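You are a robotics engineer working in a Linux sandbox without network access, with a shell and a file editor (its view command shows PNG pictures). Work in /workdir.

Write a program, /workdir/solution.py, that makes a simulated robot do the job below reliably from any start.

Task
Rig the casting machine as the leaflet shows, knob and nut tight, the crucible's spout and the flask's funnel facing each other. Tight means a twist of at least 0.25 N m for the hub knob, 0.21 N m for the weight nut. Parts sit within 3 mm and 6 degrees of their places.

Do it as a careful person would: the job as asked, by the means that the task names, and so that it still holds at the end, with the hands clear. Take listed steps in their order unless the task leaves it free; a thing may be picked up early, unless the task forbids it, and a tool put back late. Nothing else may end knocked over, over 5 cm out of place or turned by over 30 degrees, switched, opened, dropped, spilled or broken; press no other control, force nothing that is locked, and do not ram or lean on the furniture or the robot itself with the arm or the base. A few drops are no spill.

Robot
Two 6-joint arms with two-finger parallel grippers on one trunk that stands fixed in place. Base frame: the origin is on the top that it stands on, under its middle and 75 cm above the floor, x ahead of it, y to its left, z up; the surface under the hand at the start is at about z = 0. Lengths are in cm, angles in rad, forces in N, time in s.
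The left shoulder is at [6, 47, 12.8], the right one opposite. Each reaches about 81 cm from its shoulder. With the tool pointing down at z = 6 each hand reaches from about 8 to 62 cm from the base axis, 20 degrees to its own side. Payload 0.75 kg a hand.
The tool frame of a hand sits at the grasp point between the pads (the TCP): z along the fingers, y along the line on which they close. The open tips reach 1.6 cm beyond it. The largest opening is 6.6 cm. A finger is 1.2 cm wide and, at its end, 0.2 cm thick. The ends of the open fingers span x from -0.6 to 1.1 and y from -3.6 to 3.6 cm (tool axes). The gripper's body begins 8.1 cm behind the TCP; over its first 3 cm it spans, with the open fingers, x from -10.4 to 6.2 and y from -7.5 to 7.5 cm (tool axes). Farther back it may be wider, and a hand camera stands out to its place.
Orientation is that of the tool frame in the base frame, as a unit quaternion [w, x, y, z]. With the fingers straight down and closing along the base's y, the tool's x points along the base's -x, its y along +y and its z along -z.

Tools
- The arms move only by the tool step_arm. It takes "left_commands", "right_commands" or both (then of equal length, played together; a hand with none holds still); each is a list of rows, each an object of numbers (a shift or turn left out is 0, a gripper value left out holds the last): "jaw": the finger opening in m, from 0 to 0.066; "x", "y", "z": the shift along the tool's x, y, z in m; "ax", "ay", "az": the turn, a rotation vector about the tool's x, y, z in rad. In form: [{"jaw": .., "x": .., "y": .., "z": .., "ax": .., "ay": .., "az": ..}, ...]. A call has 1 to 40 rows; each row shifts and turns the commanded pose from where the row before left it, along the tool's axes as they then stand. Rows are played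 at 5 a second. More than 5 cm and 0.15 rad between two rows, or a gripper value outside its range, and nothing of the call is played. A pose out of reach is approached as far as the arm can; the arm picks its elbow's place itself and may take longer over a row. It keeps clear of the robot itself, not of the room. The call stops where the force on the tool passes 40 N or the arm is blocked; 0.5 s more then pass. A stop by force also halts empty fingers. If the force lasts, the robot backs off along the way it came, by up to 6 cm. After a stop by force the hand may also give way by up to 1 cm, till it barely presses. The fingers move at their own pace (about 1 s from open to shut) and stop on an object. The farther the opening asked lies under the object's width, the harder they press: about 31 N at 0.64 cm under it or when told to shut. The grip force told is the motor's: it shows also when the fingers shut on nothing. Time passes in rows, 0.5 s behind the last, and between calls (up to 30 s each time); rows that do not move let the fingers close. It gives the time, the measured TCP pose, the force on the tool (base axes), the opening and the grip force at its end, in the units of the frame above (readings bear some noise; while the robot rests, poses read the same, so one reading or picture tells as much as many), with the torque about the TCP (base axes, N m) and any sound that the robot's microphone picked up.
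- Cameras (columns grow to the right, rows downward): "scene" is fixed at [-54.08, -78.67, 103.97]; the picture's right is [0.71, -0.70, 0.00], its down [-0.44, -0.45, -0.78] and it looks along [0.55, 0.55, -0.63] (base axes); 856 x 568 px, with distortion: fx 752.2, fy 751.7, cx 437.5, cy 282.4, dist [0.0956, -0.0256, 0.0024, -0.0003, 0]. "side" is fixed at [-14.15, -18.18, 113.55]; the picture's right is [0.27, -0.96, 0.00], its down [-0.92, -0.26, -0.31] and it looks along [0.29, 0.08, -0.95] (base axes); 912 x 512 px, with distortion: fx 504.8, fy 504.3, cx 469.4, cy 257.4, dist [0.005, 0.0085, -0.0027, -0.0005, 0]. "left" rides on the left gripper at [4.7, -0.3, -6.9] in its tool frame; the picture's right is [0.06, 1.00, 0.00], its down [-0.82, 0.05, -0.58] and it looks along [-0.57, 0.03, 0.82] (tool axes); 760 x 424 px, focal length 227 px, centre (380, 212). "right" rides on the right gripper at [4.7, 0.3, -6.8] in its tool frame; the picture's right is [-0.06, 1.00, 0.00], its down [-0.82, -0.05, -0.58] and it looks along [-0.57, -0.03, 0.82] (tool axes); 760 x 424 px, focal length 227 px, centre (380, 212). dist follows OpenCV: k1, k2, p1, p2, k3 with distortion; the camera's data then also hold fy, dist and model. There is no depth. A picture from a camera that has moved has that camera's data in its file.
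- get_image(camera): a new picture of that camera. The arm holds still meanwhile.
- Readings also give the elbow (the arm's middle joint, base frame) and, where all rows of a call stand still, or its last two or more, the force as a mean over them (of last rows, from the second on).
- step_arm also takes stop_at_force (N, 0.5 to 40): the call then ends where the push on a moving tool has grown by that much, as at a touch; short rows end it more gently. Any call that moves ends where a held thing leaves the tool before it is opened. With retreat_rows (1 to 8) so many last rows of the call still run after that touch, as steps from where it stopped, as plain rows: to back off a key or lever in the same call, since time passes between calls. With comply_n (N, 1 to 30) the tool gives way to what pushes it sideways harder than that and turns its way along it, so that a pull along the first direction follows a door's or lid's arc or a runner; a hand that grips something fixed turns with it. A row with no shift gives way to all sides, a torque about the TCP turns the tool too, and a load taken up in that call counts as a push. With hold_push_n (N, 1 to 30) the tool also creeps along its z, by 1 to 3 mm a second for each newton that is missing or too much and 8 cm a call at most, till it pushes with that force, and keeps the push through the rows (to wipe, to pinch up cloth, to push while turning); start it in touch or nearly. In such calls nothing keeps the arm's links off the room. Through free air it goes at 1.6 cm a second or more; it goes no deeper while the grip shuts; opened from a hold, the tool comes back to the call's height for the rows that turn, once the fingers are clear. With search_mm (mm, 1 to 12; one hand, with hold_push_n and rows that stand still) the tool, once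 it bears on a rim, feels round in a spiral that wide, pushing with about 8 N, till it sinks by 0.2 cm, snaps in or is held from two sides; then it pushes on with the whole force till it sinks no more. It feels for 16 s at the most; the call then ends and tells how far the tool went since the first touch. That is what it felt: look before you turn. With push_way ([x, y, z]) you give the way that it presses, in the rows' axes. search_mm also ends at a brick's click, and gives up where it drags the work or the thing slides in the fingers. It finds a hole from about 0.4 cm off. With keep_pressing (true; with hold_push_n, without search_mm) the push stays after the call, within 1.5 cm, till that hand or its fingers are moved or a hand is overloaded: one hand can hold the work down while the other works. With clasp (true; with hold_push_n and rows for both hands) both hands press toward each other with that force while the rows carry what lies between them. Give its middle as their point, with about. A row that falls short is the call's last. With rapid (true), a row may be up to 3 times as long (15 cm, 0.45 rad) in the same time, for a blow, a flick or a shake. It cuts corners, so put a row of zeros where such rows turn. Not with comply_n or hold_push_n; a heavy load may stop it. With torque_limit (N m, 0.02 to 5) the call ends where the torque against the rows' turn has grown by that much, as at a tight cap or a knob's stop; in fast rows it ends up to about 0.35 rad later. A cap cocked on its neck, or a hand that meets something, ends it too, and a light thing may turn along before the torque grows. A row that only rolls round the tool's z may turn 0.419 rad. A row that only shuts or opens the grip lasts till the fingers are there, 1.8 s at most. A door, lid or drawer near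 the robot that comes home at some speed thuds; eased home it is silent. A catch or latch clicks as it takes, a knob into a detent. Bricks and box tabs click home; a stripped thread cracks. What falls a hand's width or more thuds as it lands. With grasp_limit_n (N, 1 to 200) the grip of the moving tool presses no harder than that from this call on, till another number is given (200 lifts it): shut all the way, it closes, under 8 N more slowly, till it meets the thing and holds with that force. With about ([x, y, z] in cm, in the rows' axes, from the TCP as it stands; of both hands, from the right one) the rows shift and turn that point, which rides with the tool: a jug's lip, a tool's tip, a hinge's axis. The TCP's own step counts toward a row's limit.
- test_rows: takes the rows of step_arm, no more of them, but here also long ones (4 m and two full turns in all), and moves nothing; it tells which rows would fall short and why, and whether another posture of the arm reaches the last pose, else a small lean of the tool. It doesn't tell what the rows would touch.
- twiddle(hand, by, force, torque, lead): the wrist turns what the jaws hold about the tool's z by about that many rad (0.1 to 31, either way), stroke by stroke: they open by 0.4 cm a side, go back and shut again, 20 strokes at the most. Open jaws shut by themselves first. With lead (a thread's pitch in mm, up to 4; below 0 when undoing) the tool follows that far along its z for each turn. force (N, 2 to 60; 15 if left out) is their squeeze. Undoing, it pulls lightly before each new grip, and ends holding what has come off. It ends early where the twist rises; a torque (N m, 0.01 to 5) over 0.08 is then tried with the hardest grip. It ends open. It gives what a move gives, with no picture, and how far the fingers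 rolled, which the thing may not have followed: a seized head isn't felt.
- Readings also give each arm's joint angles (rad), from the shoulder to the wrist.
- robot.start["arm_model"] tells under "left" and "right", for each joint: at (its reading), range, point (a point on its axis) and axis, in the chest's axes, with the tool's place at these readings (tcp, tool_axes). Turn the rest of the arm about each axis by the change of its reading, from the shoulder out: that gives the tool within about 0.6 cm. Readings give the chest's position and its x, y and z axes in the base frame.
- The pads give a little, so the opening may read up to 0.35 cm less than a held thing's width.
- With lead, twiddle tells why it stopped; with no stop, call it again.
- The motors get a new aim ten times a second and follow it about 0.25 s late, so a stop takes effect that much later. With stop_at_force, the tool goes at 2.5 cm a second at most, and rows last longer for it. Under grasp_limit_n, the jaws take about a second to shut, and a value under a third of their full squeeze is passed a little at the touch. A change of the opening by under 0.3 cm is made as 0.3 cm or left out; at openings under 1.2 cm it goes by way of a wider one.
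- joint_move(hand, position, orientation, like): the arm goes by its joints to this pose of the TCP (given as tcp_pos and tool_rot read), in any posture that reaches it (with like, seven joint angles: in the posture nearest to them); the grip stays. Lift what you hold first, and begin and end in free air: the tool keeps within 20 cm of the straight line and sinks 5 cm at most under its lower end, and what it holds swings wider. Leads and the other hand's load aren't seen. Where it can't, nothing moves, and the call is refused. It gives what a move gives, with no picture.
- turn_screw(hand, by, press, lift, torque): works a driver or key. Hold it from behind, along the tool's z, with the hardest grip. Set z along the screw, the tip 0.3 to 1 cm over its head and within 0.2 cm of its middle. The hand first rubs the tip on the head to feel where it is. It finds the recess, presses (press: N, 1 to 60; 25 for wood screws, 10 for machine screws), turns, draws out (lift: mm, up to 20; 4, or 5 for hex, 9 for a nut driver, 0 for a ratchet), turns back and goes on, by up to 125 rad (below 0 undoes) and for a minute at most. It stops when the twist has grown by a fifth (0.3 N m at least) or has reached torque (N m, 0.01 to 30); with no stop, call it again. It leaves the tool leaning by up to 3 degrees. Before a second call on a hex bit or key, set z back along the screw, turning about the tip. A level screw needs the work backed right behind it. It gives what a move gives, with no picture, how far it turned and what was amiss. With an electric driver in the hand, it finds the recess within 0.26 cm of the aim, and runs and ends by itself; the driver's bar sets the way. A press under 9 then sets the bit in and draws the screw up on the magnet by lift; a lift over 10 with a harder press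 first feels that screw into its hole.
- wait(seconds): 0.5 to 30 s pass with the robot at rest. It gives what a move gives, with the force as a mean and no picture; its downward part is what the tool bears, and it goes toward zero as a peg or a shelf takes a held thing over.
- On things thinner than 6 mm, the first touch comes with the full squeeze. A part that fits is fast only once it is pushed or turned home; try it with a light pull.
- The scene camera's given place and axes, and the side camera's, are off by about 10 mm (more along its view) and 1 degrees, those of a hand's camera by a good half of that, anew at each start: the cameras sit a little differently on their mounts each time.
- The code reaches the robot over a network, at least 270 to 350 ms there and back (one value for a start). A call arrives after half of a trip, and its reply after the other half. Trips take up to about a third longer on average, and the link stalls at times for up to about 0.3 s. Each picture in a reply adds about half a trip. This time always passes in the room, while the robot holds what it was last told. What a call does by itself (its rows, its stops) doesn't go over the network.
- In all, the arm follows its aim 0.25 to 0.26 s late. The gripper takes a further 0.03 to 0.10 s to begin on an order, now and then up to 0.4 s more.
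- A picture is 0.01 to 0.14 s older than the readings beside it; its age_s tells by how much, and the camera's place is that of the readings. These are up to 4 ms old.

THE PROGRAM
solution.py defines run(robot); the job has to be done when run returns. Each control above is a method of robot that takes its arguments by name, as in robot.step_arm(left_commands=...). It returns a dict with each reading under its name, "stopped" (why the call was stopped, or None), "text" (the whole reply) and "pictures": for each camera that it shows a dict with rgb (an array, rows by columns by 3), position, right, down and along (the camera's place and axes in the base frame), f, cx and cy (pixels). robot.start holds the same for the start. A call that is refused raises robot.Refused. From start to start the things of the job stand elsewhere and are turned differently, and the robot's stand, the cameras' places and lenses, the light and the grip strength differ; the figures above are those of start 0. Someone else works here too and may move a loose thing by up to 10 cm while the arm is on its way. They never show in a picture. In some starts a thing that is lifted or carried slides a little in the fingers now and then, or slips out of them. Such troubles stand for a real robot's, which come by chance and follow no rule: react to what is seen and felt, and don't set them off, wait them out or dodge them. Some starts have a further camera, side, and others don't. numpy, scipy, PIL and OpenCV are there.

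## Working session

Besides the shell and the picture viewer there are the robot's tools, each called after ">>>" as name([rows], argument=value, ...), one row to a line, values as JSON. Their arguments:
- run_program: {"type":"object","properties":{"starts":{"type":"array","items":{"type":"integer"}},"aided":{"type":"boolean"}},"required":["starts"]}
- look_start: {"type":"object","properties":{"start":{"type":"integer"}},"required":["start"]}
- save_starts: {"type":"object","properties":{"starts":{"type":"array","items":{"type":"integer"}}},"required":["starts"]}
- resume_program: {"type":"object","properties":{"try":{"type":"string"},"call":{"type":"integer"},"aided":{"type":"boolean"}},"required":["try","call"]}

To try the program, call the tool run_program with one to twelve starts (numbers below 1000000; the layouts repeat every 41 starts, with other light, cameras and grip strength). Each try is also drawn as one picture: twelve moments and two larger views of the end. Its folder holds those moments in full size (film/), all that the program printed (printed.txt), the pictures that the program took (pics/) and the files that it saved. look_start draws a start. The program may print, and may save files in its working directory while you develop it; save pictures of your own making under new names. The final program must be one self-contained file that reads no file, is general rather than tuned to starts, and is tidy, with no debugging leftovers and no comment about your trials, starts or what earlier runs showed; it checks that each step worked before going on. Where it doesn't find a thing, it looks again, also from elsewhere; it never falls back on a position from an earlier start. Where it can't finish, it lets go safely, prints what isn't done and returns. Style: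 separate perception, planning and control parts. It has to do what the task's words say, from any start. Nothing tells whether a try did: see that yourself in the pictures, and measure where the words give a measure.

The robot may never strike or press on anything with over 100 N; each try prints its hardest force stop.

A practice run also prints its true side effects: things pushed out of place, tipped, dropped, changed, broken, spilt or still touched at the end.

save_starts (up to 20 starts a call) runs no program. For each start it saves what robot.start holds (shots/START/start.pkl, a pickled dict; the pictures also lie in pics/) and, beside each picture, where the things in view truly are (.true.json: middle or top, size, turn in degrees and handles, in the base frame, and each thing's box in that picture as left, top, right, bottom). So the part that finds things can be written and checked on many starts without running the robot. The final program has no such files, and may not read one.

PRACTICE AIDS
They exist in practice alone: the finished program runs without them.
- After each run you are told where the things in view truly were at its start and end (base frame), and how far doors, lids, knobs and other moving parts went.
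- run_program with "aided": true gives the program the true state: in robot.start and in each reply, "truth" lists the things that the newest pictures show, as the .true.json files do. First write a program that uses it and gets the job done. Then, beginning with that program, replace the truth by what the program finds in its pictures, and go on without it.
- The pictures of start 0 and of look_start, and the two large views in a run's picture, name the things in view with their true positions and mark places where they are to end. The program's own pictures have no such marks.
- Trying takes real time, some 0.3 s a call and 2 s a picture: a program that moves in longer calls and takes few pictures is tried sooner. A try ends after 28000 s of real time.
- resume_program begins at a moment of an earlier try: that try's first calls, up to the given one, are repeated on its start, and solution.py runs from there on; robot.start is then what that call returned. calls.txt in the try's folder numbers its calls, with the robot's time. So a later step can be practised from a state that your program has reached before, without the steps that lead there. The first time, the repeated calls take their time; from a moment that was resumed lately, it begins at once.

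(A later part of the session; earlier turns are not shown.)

```bash
cd /workdir; ps aux | grep srv.py | head; wc -l src/*
```

```text
agent     9801  0.0  0.0   4320  2656 ?        S    08:06   0:00 grep srv.py
   115 src/a_head.py
   143 src/b1_shape.py
    96 src/b2_kinematics.py
   209 src/c_models.py
   371 src/d_view.py
    36 src/e_scene.py
   315 src/f_find.py
    99 src/g_track.py
   469 src/l_plan.py
   157 src/p_arm.py
   300 src/q_hand.py
   232 src/r_job.py
  2542 total
```

```bash
cd /workdir; cat src/l_plan.py
```

```text
# ======================================================================================
# Planning
# ======================================================================================

TURNS = np.arange(24) * np.pi / 12
PITCHES, ROLLS = np.radians([(pitch, roll) for roll in (0, -7, 7, -14, 14) for pitch in (0, -15, 15, -28, 28, -37, 37, -44, 44)]
                            + [(way * pitch, 0) for pitch in (60, 75, 90, 112, 134) for way in (-1, 1)]).T
FLATTEST = np.radians(44)
STEEP = abs(PITCHES) > FLATTEST + 0.1
UNFIT = 1e3
LENS = np.array([4.7, 0, -6.9, 1])


def least(costs):
    return tuple(map(int, np.unravel_index(np.argmin(costs), costs.shape)))


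class Grip:
    """The ways to hold a kind of part: a table of tool poses in its frame, by lean and by turn.

    The pads meet the part at the point at, with the tips staying at the height floor or over it.
    They lie square on it at the given turns (in steps of TURNS, and opposite to them) and with no
    roll; at the turns askew, or rolled by up to roll, they hold it well enough to set it down
    elsewhere. From standoff farther back the tips are clear of it.
    """

    def __init__(self, kind, at, floor, width, turns=range(12), askew=(), roll=0.0, standoff=2.5, squeeze=200):
        self.kind, self.at, self.width, self.standoff, self.squeeze = kind, np.array(at, float), width, standoff, squeeze
        self.opening = min(width + 1.2, 6.6)
        self.poses = np.array([[pose(self.at, turn(angle * Z)) @ grasp for angle in TURNS]
                               for grasp in map(self.grasp, PITCHES, ROLLS, itertools.repeat(self.at[2] - floor))])
        self.costs = np.add.outer(np.where(abs(ROLLS) > roll, UNFIT, 25 * abs(ROLLS)),
                                  [0 if i % 12 in turns else 7 if i % 12 in askew else UNFIT for i in range(len(TURNS))])
        usable = self.costs < UNFIT
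        self.costs[usable] += UNFIT * (HAND.clearance(lifted(self.poses[usable], 50), cKDTree(kind.shape.skin + 50 * Z)) < 0.6)
        self.square = self.costs == 0

    def grasp(self, pitch, roll, depth):
        slant = abs(np.sin(roll)) / 2
        depth = max(depth - 0.53 * abs(np.sin(pitch)) - self.opening * slant, self.width * slant - 0.15)
        inset = np.clip(depth / np.cos(pitch), 0.2, 1.6)
        inset, rise = (inset, max(0.0, inset * np.cos(pitch) - depth)) if abs(pitch) < FLATTEST + 0.1 else (0.4, 0.0)
        return pose(rise * Z, FINGERS_DOWN @ turn(roll * X) @ turn(pitch * Y)) @ pose([-PAD, 0, inset - 1.6])

    def nearest(self, hold, among=True):
        """The way of holding that is most like a hold (the part's pose in the tool's frame)."""
        return least(np.where(among, -np.einsum("...ij,ji", self.poses[..., :3, :3], hold[:3, :3]), UNFIT))

    def squared(self, hold):
        """A hold as it is once the pads have turned the part square to them and drawn it to their middle."""
        across = hold[:3, :3] @ self.poses[self.nearest(hold, self.square)][:3, 1]
        contact = apply(hold, self.at)
        return pose(contact * [1, 0, 1], turn(swing(across, Y))) @ pose(-contact) @ hold


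GRIPS = {grip.kind: grip for grip in (
    Grip(BAR, (BAR_BALANCE, 0, 0.7), 0.2, 3.6, turns=[0], roll=0.25),
    Grip(WASHER, (0, 0, 0.5), 0.2, 3.0),
    Grip(KNOB, (0, 0, 1.5), 0.35, 4.0, standoff=3.0),
    Grip(WEIGHT, (0, 0, 0.8), 0.3, 4.6),
    Grip(NUT, (0, 0, 1.1), 0.25, 3.0),
    Grip(CARRIAGE, (0, 0, 0.6), 0.2, 4.8, turns=[0, 6], askew=[1, 5, 7, 11], standoff=2.8),
    Grip(CRADLE, (0, 0, 1.6), 0.6, 5.2, turns=[0], askew=[1, 11], roll=0.25, standoff=3.2),
    Grip(FLASK, (0, 0, 0), -0.6, 5.0, turns=[0], roll=0.25, standoff=4.2),
    Grip(CRUCIBLE, (0, 0, 3.65), 2.5, 4.85, turns=[0, 1, 2, 10, 11], askew=[3, 9], roll=0.13, squeeze=15),
    Grip(ROD, (0, 0, 9.2), 8.3, 1.4, standoff=2.8))}


class Step:
    """One step of the leaflet: a part goes down to a place on its carrier, and meets it entry above that.

    twist is the torque that makes it tight, nose the angle by which its hole has to lead on the way
    down lest it lock, and rock the angle by which it is rocked where it sticks. play is the nudge by
    which it can still be moved once it is down, as much as takes it 1 cm; short tells how far short of
    its place it is brought there. slack and skew tell how far off it may seem to rest.
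    """

    def __init__(self, kind, carrier, place, entry, twist=0.0, nose=0.0, rock=0.06, play=None, short=0.0, slack=0.28, skew=0.09):
        self.kind, self.carrier, self.place, self.entry = kind, carrier, np.array(place, float), entry
        self.twist, self.nose, self.rock, self.play, self.short = twist, nose, rock, play, short
        self.slack, self.skew = slack, skew if kind.period else 0.2
        self.period = 2 * np.pi if kind is FLASK else kind.period
        self.ways = GRIPS[kind].square & (PITCHES == 0 if twist else ~STEEP)[:, None]

    def target(self, carrier, angle=0.0):
        return carrier @ pose(self.place, turn(angle * Z))


def on_spindle(kind, z, **more):
    return Step(kind, BASE, (0, 0, z), SPINDLE_TOP - z, **more)


def on_stud(kind, z, **more):
    return Step(kind, BAR, (STUD, 0, z), STUD_TOP - z, **more)


STEPS = [on_spindle(BAR, HUB_TOP, nose=0.008, rock=0.036, play=np.eye(6)[5] / CRADLE_AT, slack=0.42),
         on_spindle(WASHER, HUB_TOP + BAR_THICKNESS),
         on_spindle(KNOB, HUB_TOP + BAR_THICKNESS + 0.8, twist=0.25),
         *(on_stud(WEIGHT, BAR_THICKNESS + 1.4 * i) for i in range(WEIGHT.count)),
         on_stud(NUT, BAR_THICKNESS + 1.4 * WEIGHT.count, twist=0.21),
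         Step(CARRIAGE, BAR, (CARRIAGE_AT, 0, BAR_THICKNESS), 0.8),
         Step(CRADLE, BAR, (CRADLE_AT, 0, BAR_THICKNESS), 0.8),
         Step(FLASK, BAR, (CRADLE_AT, 0, BAR_THICKNESS + 3.65), 0.5, play=np.eye(6)[0], short=1.3, slack=0.24),
         Step(CRUCIBLE, BAR, (CARRIAGE_AT, 0, BAR_THICKNESS + 0.9), 0.9, slack=0.22, skew=0.065),
         Step(ROD, BASE, (*SOCKET, 0.8), SOCKET_TOP - 0.8)]


def shortfall(gap, wanted):
    return np.maximum(wanted - gap, 0)


def grasp_costs(kins, grip, tools, obstacles, rise, wanted=True):
    """How awkward it is for each arm to hold a part at the wanted tool poses, to let go and to lift it by rise."""
    stages = tools, backed(tools, grip.standoff), lifted(tools, rise)
    leeway = np.array([np.min([kin.leeway(stage) for stage in stages], axis=0) for kin in kins])
    costs = np.where(wanted & (leeway > 0.1) & (tools[..., 2, 2] < -0.55), shortfall(leeway, 2.0), UNFIT)
    chosen = costs.min(axis=0) < UNFIT
    if chosen.any():
        tips, body = (np.min([shape.clearance(stage[chosen], obstacles) for stage in stages], axis=0)
                      for shape in (finger_sweep(grip.width, grip.opening), HAND))
        costs[:, chosen] += 2 * shortfall(tips, 0.5) + 40 * shortfall(tips, 0.08) + 2 * shortfall(body, 1.6) + 15 * shortfall(body, 0.5)
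    return costs + 2 * np.arccos(np.clip(-tools[..., 2, 2], -1, 1)) ** 2


def by_turn(costs):
    """A table of grasp costs as it would be with the part turned by each of TURNS."""
    return np.array([np.roll(costs, -k, axis=2) for k in range(len(TURNS))])


def hidden_from(cameras, spots, bodies):
    """For each of the cameras, the share of the spots that the bodies hide from it."""
    return np.mean([np.any([shape.hides(apply(inverse(where), spot), apply(inverse(where), cameras)) for shape, where in bodies], axis=0)
                    for spot in spots], axis=0)


def blindness(step, target, bodies):
    """For each way of holding, the share of a step's entry that the bodies hide from the hand's camera."""
    hover = lifted(target, step.entry + 0.6)
    lenses = (hover @ GRIPS[step.kind].poses @ LENS)[..., :3]
    return hidden_from(lenses.reshape(-1, 3), hover[:3, 3] + lattice((0.7, 0.7, 0), 0.7), bodies).reshape(lenses.shape[:2])


def mount_costs(kins, step, target, obstacles, bodies):
    """grasp_costs at a step's place, each way of holding taking the best of the turns at which the part fits there.

    Also gives that turn.
    """
    grip = GRIPS[step.kind]
    costs = grasp_costs(kins, grip, target @ grip.poses, obstacles, step.entry + 2.0, step.ways) + (abs(np.sign(PITCHES)) + 4 * PITCHES ** 2)[:, None]
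    costs += 12 * blindness(step, target, bodies)
    if step.twist:
        costs += np.array([0.3 * shortfall(kin.wrist_angles(target @ grip.poses)[1], 0) for kin in kins])
    stride = max(1, round(step.period / TURNS[1]))
    options = by_turn(costs)[::stride]
    return options.min(axis=0), TURNS[::stride][options.argmin(axis=0)]


class Move:
    """One carry: an arm takes a thing in one way (lean, turn), and mounts it at an angle or sets it down at a spot."""

    def __init__(self, cost, thing, choice, angle=None, spot=None):
        self.cost, self.thing, self.choice, self.angle, self.spot = cost, thing, choice, angle, spot
        self.arm, self.way = choice[0], choice[1:]


def cheapest(moves):
    return min(moves, key=lambda move: move.cost)


class Planner:
    """Chooses which arm carries which part where."""

    RELAY = 4.0

    def __init__(self, scene):
        self.scene, self.setbacks, self.shunned = scene, {}, []

    @property
    def kins(self):
        return [eye.kin for eye in self.scene.eyes]

    def pending(self, kind=None):
        return [step for step in STEPS if step not in self.scene.mounted and kind in (None, step.kind)]

    def target(self, step, angle=0.0):
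        bar = self.scene.mounted.get(STEPS[0])
        carrier = self.scene.base.pose if step.carrier is BASE else bar.pose if bar else self.target(STEPS[0])
        return step.target(carrier, angle)

    def future(self, until=None):
        """The bodies that will have been mounted before a step, or at the end."""
        return [(step.kind.shape, self.target(step)) for step in itertools.takewhile(lambda step: step is not until, self.pending())]

    def turn_at(self, step, where, period):
        """The turn of a part at where against a step's place, to the nearest period."""
        angle = heading((inverse(self.target(step)) @ where)[:3, 0])
        return period * round(angle / period) if period else angle

    def place_for(self, step, thing):
        """A step's place, turned so that it looks the same and comes nearest to how a thing lies."""
        return self.target(step, self.turn_at(step, thing.pose, thing.kind.period))

    def offset(self, step, where):
        """How far a part at where lies from a step's place."""
        return difference(where, self.target(step, self.turn_at(step, where, step.period)))

    def uppermost(self):
        """The steps done on whose parts no other lies."""
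        done = [step for step in STEPS if step in self.scene.mounted]
        return [step for i, step in enumerate(done)
                if all(np.linalg.norm((self.target(step) - self.target(later))[:2, 3]) > 1.5 for later in done[i + 1:])]

    def guided(self, step, where):
        """Whether a part at where has entered a step's place, and only has to go home."""
        off = self.offset(step, where)
        return (np.hypot(*off[:2]) < 0.3 + step.short / 2 and -0.3 < off[2] < step.entry - 0.1
                and np.hypot(*off[3:5]) < 0.15 and abs(off[5]) < (0.6 if step.kind is BAR else 0.12))

    def seated(self, step, where):
        off = self.offset(step, where)
        return np.linalg.norm(off[:3]) < step.slack and np.linalg.norm(off[3:]) < step.skew

    def rise(self, thing):
        """How far a thing has to be lifted to be free."""
        return max([3.0] + [self.target(step)[2, 3] + step.entry + 1.5 - thing.pose[2, 3] for step in STEPS
                            if np.linalg.norm((self.target(step) - thing.pose)[:2, 3]) < 1.5])

    def search_points(self, kind, around):
        """Where to look for a thing, one point after the other: around a point first, if one is given, and then all over.

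        What is glimpsed meanwhile is followed up at once.
        """
        def worth_a_look(point):
            return (-8 < point[0] < 68 and abs(point[1]) < 62 and all(np.linalg.norm(point - other) > 2.5 for other in visited)
                    and all(np.linalg.norm(point - thing.core) > 1.5 for thing in self.scene.things))

        grid, visited = [np.array([x, y, 6.0]) for x in (16, 35, 54) for y in (-36, -12, 12, 36)] + [np.array([2, y, 3.0]) for y in (-22, 22)], []
        if around is None:
            sweep = [*filter(worth_a_look, self.scene.leads()), *grid]
        else:
            sweep = [np.r_[around[:2], 6], *sorted(grid, key=lambda point: np.linalg.norm(point - around))]
        for point in sweep:
            for _ in range(2):
                glimpses = [glimpse for glimpse in self.scene.glimpses[kind] if glimpse[0] > 0.27 and worth_a_look(glimpse[1])]
                if glimpses:
                    visited.append(max(glimpses, key=lambda glimpse: glimpse[0])[1])
                    yield visited[-1]
            yield point

    def note_setback(self, move):
        """Makes the ways of taking a thing that are like a failed one dearer."""
        likeness = np.outer(np.exp(-np.hypot(PITCHES - PITCHES[move.way[0]], ROLLS - ROLLS[move.way[0]]) / 0.3),
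                            np.exp(-abs(wrap(TURNS - TURNS[move.way[1]])) / 0.5))
        self.setbacks.setdefault(move.thing.kind, np.zeros((len(self.kins), *likeness.shape)))[move.arm] += (3 + 0.15 * move.cost) * likeness

    def pick_costs(self, thing, gone=(), more=()):
        """grasp_costs where a thing lies, with some other things gone and more bodies there."""
        grip, gone = GRIPS[thing.kind], [thing, *gone]
        tools = thing.pose @ grip.poses
        costs = grasp_costs(self.kins, grip, tools, self.scene.obstacles(gone, more), self.rise(thing), grip.costs < UNFIT)
        over = [apply(other.pose, other.shape.skin) for other in self.scene.loose() if other not in gone]
        over += [apply(where, shape.skin) for shape, where in more] + [[-9 * Z]]
        lift = thing.shape.clearance(np.array([lifted(thing.pose, by) for by in (1, 2, 3)]), cKDTree(np.vstack(over))).min()
        outlook = unit((tools @ LENS)[..., :3] - apply(thing.pose, grip.at))[..., 2]
        tips = np.array([(x, way * grip.opening / 2, 1.6, 1) for x in (-0.15, 0.9) for way in (-1, 1)])
        height = (tools @ tips.T)[..., 2, :].min(axis=-1) - thing.pose[2, 3] - thing.shape.lowest(thing.pose[:3, :3])
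        return (costs + grip.costs + self.setbacks.get(thing.kind, 0) + 15 * (lift < -0.25) + 15 * shortfall(outlook, 0.55)
                + 40 * shortfall(height, 0.05))

    def mount_costs(self, step, thing):
        """mount_costs for a thing as they will be when its step comes."""
        future = self.future(step)
        earlier = [other for other in self.scene.loose() if other is thing or self.order(other) < STEPS.index(step)]
        return mount_costs(self.kins, step, self.target(step), self.scene.obstacles(earlier, future), self.scene.bodies(earlier) + future)

    def order(self, thing):
        """The number of the last step that may take a thing."""
        return max(i for i, step in enumerate(STEPS) if step.kind is thing.kind)

    def choose(self, step):
        """The next carry on the way to a step."""
        moves = []
        for thing in self.scene.loose(step.kind):
            picks, (mounts, angles) = self.pick_costs(thing), self.mount_costs(step, thing)
            if self.guided(step, thing.pose):
                angle = self.turn_at(step, thing.pose, step.period)
                choice = least(picks + (mounts if step.kind is BAR else UNFIT * ~step.ways))
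                return Move(picks[choice], thing, choice, angle=angle)
            choice = least(picks + mounts)
            moves.append(Move((picks + mounts)[choice], thing, choice, angle=angles[choice]))
            if moves[-1].cost > picks.min() + mounts.min() + self.RELAY:
                moves.append(self.relay(thing, picks, mounts))
        return step is STEPS[0] and self.rescue() or self.unblocked(cheapest(moves))

    def rescue(self):
        """A carry that takes a part from where the rigged machine would stand in the hand's way, if there is one."""
        for thing in self.scene.loose():
            earlier = [other for other in self.scene.loose() if self.order(other) < self.order(thing)]
            then = self.pick_costs(thing, earlier, self.future(STEPS[self.order(thing)])).min()
            if then > self.RELAY and then > self.pick_costs(thing, earlier).min() + self.RELAY:
                move = self.unblocked(self.aside(thing))
                D("  rescue", thing.kind.name, "%.1f %.1f" % (then, move.cost), move.thing.kind.name)
                if move.cost < then:
                    return move
        return None

    def unblocked(self, move, depth=2):
        """A move, or one that first takes away a part that hinders it."""
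        thing, moves = move.thing, [move]
        near = [other for other in self.scene.loose() if other is not thing
                and np.linalg.norm(other.middle - thing.middle) < other.shape.ball[1] + thing.shape.ball[1] + 8]
        if depth and move.cost > self.RELAY and near:
            hindered, free = self.pick_costs(thing).min(), self.pick_costs(thing, near).min()
            for other in near if hindered > free + self.RELAY else ():
                gain = max(hindered - self.pick_costs(thing, [other]).min(),
                           0.5 * (self.pick_costs(thing, set(near) - {other}).min() - free))
                if gain > self.RELAY:
                    moves.append(self.unblocked(self.aside(other, away=[thing.core]), depth - 1))
                    moves[-1].cost += move.cost - gain
        return cheapest(moves)

    def aside(self, thing, picks=None, away=()):
        """The best carry of a thing to a free spot, from where it can be mounted later, and far away from some points."""
        mounts = self.mount_costs(self.pending(thing.kind)[0], thing)[0]
        return self.relay(thing, self.pick_costs(thing) if picks is None else picks, mounts - mounts.min(), away)

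    def resting_place(self, arm, thing, hold):
        """A free spot for what an arm holds."""
        picks = np.full((len(self.kins), *GRIPS[thing.kind].costs.shape), UNFIT)
        picks[arm][GRIPS[thing.kind].nearest(hold)] = 0
        return self.aside(thing, picks).spot

    def spots(self, thing, obstacles, arms, away):
        """Free spots on the table for a thing, within reach of the given arms; the handiest first."""
        top = cv2.erode(self.scene.top.astype(np.uint8), np.ones((25, 25))) > 0
        spots = np.pad(Plan.SPOTS[::5, ::5][top[::5, ::5]], ((0, 0), (0, 1)))
        room = cKDTree(obstacles.data[:, :2]).query(spots[:, :2])[0] - thing.kind.patch[1] / 2
        tools = np.array([[tool_pose(spot + 5 * Z, heading(spot - kin.shoulder)) for spot in spots] for kin in self.kins])
        leeway = np.min([self.kins[arm].leeway(tools[arm]) for arm in arms], axis=0)
        costs = (shortfall(room, 7) + 10 * shortfall(room, 2.5) + 2 * shortfall(leeway, 4) + 0.3 * shortfall(spots[:, 0], 18)
                 + 0.02 * np.linalg.norm(spots - thing.core, axis=1)
                 + sum(shortfall(np.linalg.norm(spots - spot, axis=1), 12) for spot in self.shunned)
                 + sum(shortfall(np.linalg.norm(spots - point, axis=1), 25) for point in away))
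        for _ in range(6):
            yield spots[np.argmin(costs)]
            costs[np.linalg.norm(spots - spots[np.argmin(costs)], axis=1) < 5] = np.inf

    def relay(self, thing, picks, onward, away=()):
        """The best carry to a free spot, given the costs of the picks here and of what follows a pick there."""
        grip, obstacles, moves = GRIPS[thing.kind], self.scene.obstacles([thing], self.future()), []
        level = pose(-grip.at * [1, 1, 0] - thing.shape.lowest(np.eye(3)) * Z)
        leans = np.any(picks < picks.min() + 3, axis=(0, 2)) | np.any(onward < onward.min() + 3, axis=(0, 2))
        for spot in self.spots(thing, obstacles, {least(picks)[0], least(onward)[0]}, away):
            places = np.array([pose(spot, turn(angle * Z)) @ level for angle in TURNS])
            there = by_turn(grasp_costs(self.kins, grip, places[0] @ grip.poses, obstacles, 3.0, leans[:, None]))
            room = thing.shape.clearance(lifted(places, 1.5), obstacles)
            first, second = picks + there, (there + onward).min(axis=(1, 2, 3)) + 20 * shortfall(room, 1.4)
            k = np.argmin(first.min(axis=(1, 2, 3)) + second)
            moves.append(Move(first[k].min() + second[k] + self.RELAY, thing, least(first[k]), spot=places[k]))
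        return cheapest(moves + list(self.rightings(thing, picks, obstacles, away)))

    def rightings(self, thing, picks, obstacles, away):
        """Carries that stand a toppled thing on a free spot: near enough upright to fall so, or else on its side."""
        grip = GRIPS[thing.kind]
        for lean in np.flatnonzero(STEEP & (picks.min(axis=(0, 2)) < UNFIT)):
            (arm, way), pitch = least(picks[:, lean]), PITCHES[lean]
            left = abs(pitch) - FLATTEST if abs(pitch) < 1.4 else np.pi / 2
            rotation = turn(np.sign(pitch) * -left * Y) @ turn(-TURNS[way] * Z)
            level = pose(-rotation @ grip.at * [1, 1, 0] - thing.shape.lowest(rotation) * Z, rotation)
            spot = next(self.spots(thing, obstacles, [arm], away))
            places = np.array([pose(spot, turn(angle * Z)) @ level for angle in TURNS])
            there = grasp_costs(self.kins, grip, places @ grip.poses[lean, way], obstacles, 3.0)[arm]
            yield Move(picks[arm, lean, way] + there.min() + self.RELAY * (2 + 2 * left), thing, (arm, lean, way), spot=places[there.argmin()])


def viewpoints(eye, point, obstacles, bodies, toward=None):
    """Tool poses from which the hand camera sees a point from nearby and past the bodies, the best first.

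    With toward they see either end of a flask that lies that way, at a slant.
    """
    ahead = (7, 10) if toward is not None else (-1, 4)
    stands = np.array([tool_pose([-by, side, up], 0) for by in ahead for side in (-8, 0, 8) for up in (7, 11, 16)])
    tools = np.zeros((0, 4, 4))
    for nod in (0, 0.5, 0.9):
        if len(tools) < 30:
            more = np.concatenate([pose(point, turn(yaw * Z) @ turn(nod * Y)) @ stands for yaw in TURNS])
            tools = np.concatenate([tools, more[eye.kin.leeway(more) > 0.5]])
    if not len(tools):
        return []
    room = np.min([shape.clearance(tools, obstacles) for shape in (HAND, finger_sweep(0.0, 7.0))], axis=0)
    cameras = (tools @ eye.mount)[:, :3, 3]
    seen = np.einsum("ni,nij->nj", unit(point - cameras), tools[:, :3, :3])
    behind_fingers = (np.arctan2(-seen[:, 0], seen[:, 2]) > 0.4) & (abs(seen[:, 1]) > 0.1)
    useful = (room > 2.5) & ~behind_fingers
    costs = 0.1 * np.linalg.norm(cameras - point, axis=1)
    if toward is None:
        costs += 2 * hidden_from(cameras, [point], bodies)
    else:
        slant = unit(cameras - point) @ toward
        ends = [hidden_from(cameras, point + way * FLASK_END * toward + [-1.2 * Z, Z], bodies) for way in (1, -1)]
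        costs += 8 * shortfall(abs(slant), 0.65) + 3 * np.where(slant > 0, *ends)
        useful &= abs(slant) > 0.48
    return [tools[i] for i in np.argsort(costs) if useful[i]]


def pulled_in(kin, tool, safe):
    """A pose near tool that the arm reaches about as well as the pose safe.

    It is drawn toward or pushed away from the shoulder for that, and if need be toward safe.
    """
    margin = min(0.5, kin.leeway(safe))
    for share in (0, 0.3, 0.6):
        near = shifted(tool, share * (safe - tool)[:3, 3])
        out = kin.wrist(near) - kin.shoulder
        fence = min(kin.fences, key=lambda normal: out @ normal)
        near = shifted(near, shortfall(out @ fence, margin + 0.1) * fence)
        out = unit((out - fence * (out @ fence) * (out @ fence < 3)) * [1, 1, 0])
        options = np.array([shifted(near, by * out) for by in sorted(np.arange(-25, 15, 0.5), key=abs)])
        options = options[kin.leeway(options) >= margin]
        if len(options):
            return options[0]
    return safe


def detours(kin, start, goal):
    """Lists of poses to pass on the way from start to goal, with the height that they keep; the shortest first.

    The wider ones pass a stop at a radius from the shoulder, after one share of the way and another share of the turn.
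    """
    yield [], 0
    plain = itertools.product((0, 5, 10), (12, 16, 20, 24, 28), (None, 40, 30), [0.5], [0.5])
    for back, height, radius, gone, turned in [*plain, *itertools.product([0], (16, 24), (42, 32), (0, 0.5, 1), (0, 0.5, 1))]:
        first = pulled_in(kin, backed(start, back), start)
        stops = [pulled_in(kin, lifted(end, max(height - end[2, 3], 0)), end) for end in (first, goal)]
        if radius:
            line = [stops[0], *kin.path(*stops, 3.0, 0.1)]
            middle = pose(line[round(gone * (len(line) - 1))][:3, 3], line[round(turned * (len(line) - 1))][:3, :3])
            out = (kin.wrist(middle) - kin.shoulder) * [1, 1, 0]
            stops.insert(1, shifted(middle, radius * unit(out) - out))
        yield [first, *stops], height


def route(kin, start, goal, obstacles, gap, load=None):
    """The best of some ways between two poses that keep the hand and its load (shape, pose) clear; None if all would touch."""
    bodies = [(HAND, np.eye(4)), (finger_sweep(0.0, float(np.ceil(gap))), np.eye(4))] + ([load] if load else [])

    def room(poses):
        return np.min([shape.clearance(poses @ local, obstacles) for shape, local in bodies], axis=0)

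    wanted = min(2.5, *(room(np.array([start, goal])) - 0.05))
    best, best_cost = None, np.inf
    for stops, height in detours(kin, start, goal):
        toll = 0.02 * height * bool(load)
        if toll > best_cost - 0.1:
            continue
        legs = zip([start] + stops, stops + [goal])
        poses = np.array([t for a, b in legs if np.abs(a - b).max() > 1e-3 for t in kin.path(a, b, 2.5, 0.105)] or [goal])
        strain = shortfall(kin.leeway(poses), min(0, kin.leeway(start))).max()
        if strain < 0.4:
            ends = np.min([np.linalg.norm(poses[:, :3, 3] - end[:3, 3], axis=1) for end in (start, goal)], axis=0)
            gaps = room(poses)
            cost = shortfall(gaps, np.minimum(wanted + 0.25 * ends, 2.5)).max() + 5 * strain + toll
            if cost < best_cost - 0.1 and gaps.min() > min(wanted - 0.3, 0.3):
                best, best_cost = poses, cost
    D("route %.2f" % best_cost, None if best is None else len(best), goal[:3, 3])
    return best
```

```bash
cd /workdir; cat src/r_job.py
```

```text
# ======================================================================================
# The job
# ======================================================================================

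SURVEY = [(33, 22, 24, 0, 0), (35, 26, 23, 0, 0.45), (30, 10, 23, -90, 0.1), (30, 30, 24, -80, -0.1),
          (25, 12, 24, -170, 0.0), (17, 20, 23, -175, 0.3), (31, 30, 24, 90, 0.0), (32, 46, 24, 85, 0.25)]
ANY_LEVEL = [1.0, 4.0, 6.5, 9.0, 11.5]
PATIENCE = 12


class Job:
    """Surveys the table, and then works through the leaflet's steps."""

    def __init__(self, robot):
        self.hands = [Hand(robot, side) for side in ("left", "right")]
        self.scene = Scene([hand.eye for hand in self.hands])
        self.planner, self.vantages = Planner(self.scene), collections.deque(maxlen=8)
        for hand in self.hands:
            hand.scene = self.scene

    def take(self, arm):
        """Gives one hand the room."""
        self.hands[1 - arm].park()
        return self.hands[arm]

    def survey(self):
        scene, shots = self.scene, self.scene.survey
        for arm in (0, 1):
            hand, pictures = self.take(arm), []
            for x, y, z, yaw, nod in SURVEY:
                hand.travel(tool_pose([x, hand.sign * y, z], hand.sign * np.radians(yaw)) @ pose(rotation=turn(-nod * Y)), hand.OPEN)
                pictures.append((hand.picture(), hand.q))
            hand.eye.find_mount([picture for picture, _ in pictures], hand.gap)
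            shots += [Shot(picture, hand.eye, q, hand.OPEN) for picture, q in pictures]
            hand.eye.find_table_tint(shots[-len(SURVEY):])
        if not scene.find_base(shots):
            raise Trouble("the machine's base does not show")
        scene.find_top(shots)
        for attempt in range(3):
            if not scene.find_parts(shots, scene.missing(), SLIGHT, TOPPLED if attempt else []) and attempt:
                break
            scene.refine(shots)
        scene.find_clutter(scene.things)
        D("missing", [kind.name for kind in scene.missing()])
        for kind in scene.missing():
            self.attempt(self.search, kind)

    def views_of(self, point, count, thing=None, toward=None):
        """Takes shots of a point, or of a thing there, from several sides; those that were tried lately come last."""
        def vantage(tool):
            return np.r_[(tool @ hand.eye.mount)[:3, 3], point]

        obstacles, bodies, taken = self.scene.obstacles(), self.scene.bodies([thing]), []
        options = [viewpoints(hand.eye, point, obstacles, bodies, toward) for hand in self.hands]
        arm = max((0, 1), key=lambda i: min(len(options[i]), 60) + 5 * (not self.hands[i].parked))
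        hand = self.take(arm)
        for tool in sorted(options[arm], key=lambda tool: any(np.linalg.norm(vantage(tool) - old) < 3 for old in self.vantages)):
            if len(taken) < count and all(np.linalg.norm(vantage(tool) - other) > 7 for other in taken):
                taken.append(vantage(tool))
                self.vantages.append(vantage(tool))
                hand.travel(tool, hand.OPEN)
                yield hand.look()

    def search(self, kind, around=None):
        """Looks for a missing thing from nearby, until it is found and shows from other sides too."""
        scene, shots = self.scene, []
        place = self.planner.target(self.planner.pending(kind)[0])
        hunches = [(apply(place, kind.core) + 1.2 * Z, heading(place[:3, 0]))]
        for point in self.planner.search_points(kind, around):
            shots = shots[-9:] + list(self.views_of(point + 4 * Z * (kind is BAR), 3))
            near, within = best_views(shots, point, 5), np.linalg.norm(Plan.SPOTS - point[:2], axis=2) < 25
            for levels in ((), ANY_LEVEL) if near else ():
                found = scene.find_parts(near, [kind], SLIGHT + [np.pi], TOPPLED + [2.0, 2.5], within, levels,
                                         hunches if levels and within[Plan.cells(place[:3, 3])] else ())
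                found = list(filter(self.verify, found))
                D("search", kind.name, point, [(thing.pose[:3, 3], "%.2f" % tilt(thing.pose), TRUTH(thing)) for thing in found])
                if found:
                    return scene.find_clutter(found)

    def verify(self, thing):
        """Whether a thing shows from most sides where it is believed to be; it is forgotten if not."""
        votes = [fit_loose(self.scene, thing, shot, 0.8) for shot in self.views_of(thing.core, 3, thing)]
        shown = 2 * sum(votes) > len(votes)
        if not shown:
            self.scene.things.remove(thing)
        return shown

    def tell_ends(self, flask):
        """Finds a flask's funnel, if its ends can be seen where it lies; tells whether it is still there."""
        for shot in self.views_of(flask.core, 4, flask, flask.pose[:3, 0]):
            if not fit_loose(self.scene, flask, shot, 0.8):
                return False
            find_funnel(self.scene, flask, shot)
            if flask.ends_known:
                break
        return True

    def lose(self, thing):
        D("lost", thing.kind.name)
        self.scene.things.remove(thing)
        self.search(thing.kind, thing.core)

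    def confirm(self, step, thing, shots=()):
        """Whether a thing shows at a step's place, in one of the shots or else in new ones; if it shows nowhere, it is sought."""
        scene, shown = self.scene, False
        toward = thing.pose[:3, 0] if thing.kind is FLASK and step not in scene.mounted else None
        for shot in itertools.chain(shots if toward is None else (), self.views_of(thing.core, 3, thing, toward)):
            if fit_machine(scene, shot, shaky=True) and fit_mounted(scene, thing, [shot], self.planner.place_for(step, thing)):
                shown = True
                if toward is not None:
                    find_funnel(scene, thing, shot)
                D("placed", step.kind.name, mmdeg(self.planner.offset(step, thing.pose)), TRUTH(thing))
                if thing.ends_known and self.planner.seated(step, thing.pose):
                    return True
        scene.mounted.pop(step, None)
        if not shown:
            self.lose(thing)
        return False

    def inspect(self):
        """Makes sure that the uppermost parts are still at their places, unless a thread holds them."""
        for step in self.planner.uppermost():
            if not step.twist:
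                self.confirm(step, self.scene.mounted[step])

    def set_down(self, hand, spot):
        """Has a hand stand its load on the table; one that is left leaning is sought where it comes to rest."""
        thing = hand.load
        self.planner.shunned.append(spot[:3, 3])
        hand.set_down(spot)
        self.planner.shunned.pop()
        if tilt(spot) > 0.1:
            self.lose(thing)

    def carry_out(self, move, step):
        hand, thing = self.take(move.arm), move.thing
        guided = move.spot is None and self.planner.guided(step, thing.pose)
        if not hand.pick(thing, move.way, 0 if guided else self.planner.rise(thing)):
            self.lose(thing)
        elif move.spot is not None:
            self.set_down(hand, move.spot)
        else:
            hand.mount(step, functools.partial(self.planner.target, step, move.angle))
            if self.confirm(step, thing, [hand.look()]):
                self.scene.mounted[step] = thing

    def advance(self, step):
        """Does the next thing on the way to a step."""
        scene = self.scene
        if not scene.loose(step.kind):
            return self.search(step.kind)
        for thing in scene.loose(step.kind):
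            if not (thing.ends_known or self.tell_ends(thing)):
                return self.lose(thing)
            if not step.twist and self.planner.seated(step, thing.pose) and self.confirm(step, thing):
                scene.mounted[step] = thing
                return
        move = self.planner.choose(step)
        D("=====", step.kind.name, ":", move.thing.kind.name, "cost %.1f" % move.cost, move.choice, move.angle, None if move.spot is None else move.spot[:3, 3], move.thing.pose[:3, 3], "tilt %.2f" % tilt(move.thing.pose))
        if move.cost > 70:
            if self.verify(move.thing):
                raise Trouble("the %s cannot be reached" % move.thing.kind.name)
            return
        try:
            self.carry_out(move, step)
        except Trouble:
            self.planner.note_setback(move)
            raise

    def recover(self):
        """Gets the hands free and clear after a trouble: a load is set down, and one that fell is sought."""
        for arm, hand in enumerate(self.hands):
            thing = hand.load
            if thing:
                hand.relax()
                thing.pose = hand.tool @ hand.hold
                if not hand.aloft:
                    hand.let_go()
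                elif hand.gap > 0.5:
                    hand.lift(self.planner.rise(thing) - 2)
                    self.set_down(hand, self.planner.resting_place(arm, thing, hand.hold))
                else:
                    hand.let_go()
                    self.lose(thing)
                    self.inspect()
            elif not hand.parked:
                hand.withdraw(4)

    def attempt(self, action, *arguments):
        """Does something, and recovers from the troubles that it meets."""
        for _ in range(4):
            try:
                return action(*arguments)
            except Trouble as trouble:
                print("Trouble:", trouble)
                D("TROUBLE", trouble, [state(hand) for hand in self.hands])
                action, arguments = self.recover, ()

    def work(self):
        self.survey()
        tries = collections.Counter()
        while self.planner.pending():
            step = self.planner.pending()[0]
            tries[step] += 1
            if tries[step] > PATIENCE:
                break
            self.attempt(self.advance, step)
            for hand in self.hands:
                if hand.load:
                    hand.abandon()
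            if not self.planner.pending():
                self.attempt(self.inspect)

    def finish(self):
        """Lets go of what is still held, and takes the hands out of the way."""
        for hand in self.hands:
            if hand.load:
                hand.abandon()
            self.attempt(hand.park)
        pending = self.planner.pending()
        print("Not mounted: " + ", ".join(step.kind.name for step in pending) if pending else "The machine is rigged.")


def main(robot):
    job = Job(robot)
    try:
        job.work()
    except Trouble as trouble:
        print("Trouble:", trouble)
    job.finish()
```

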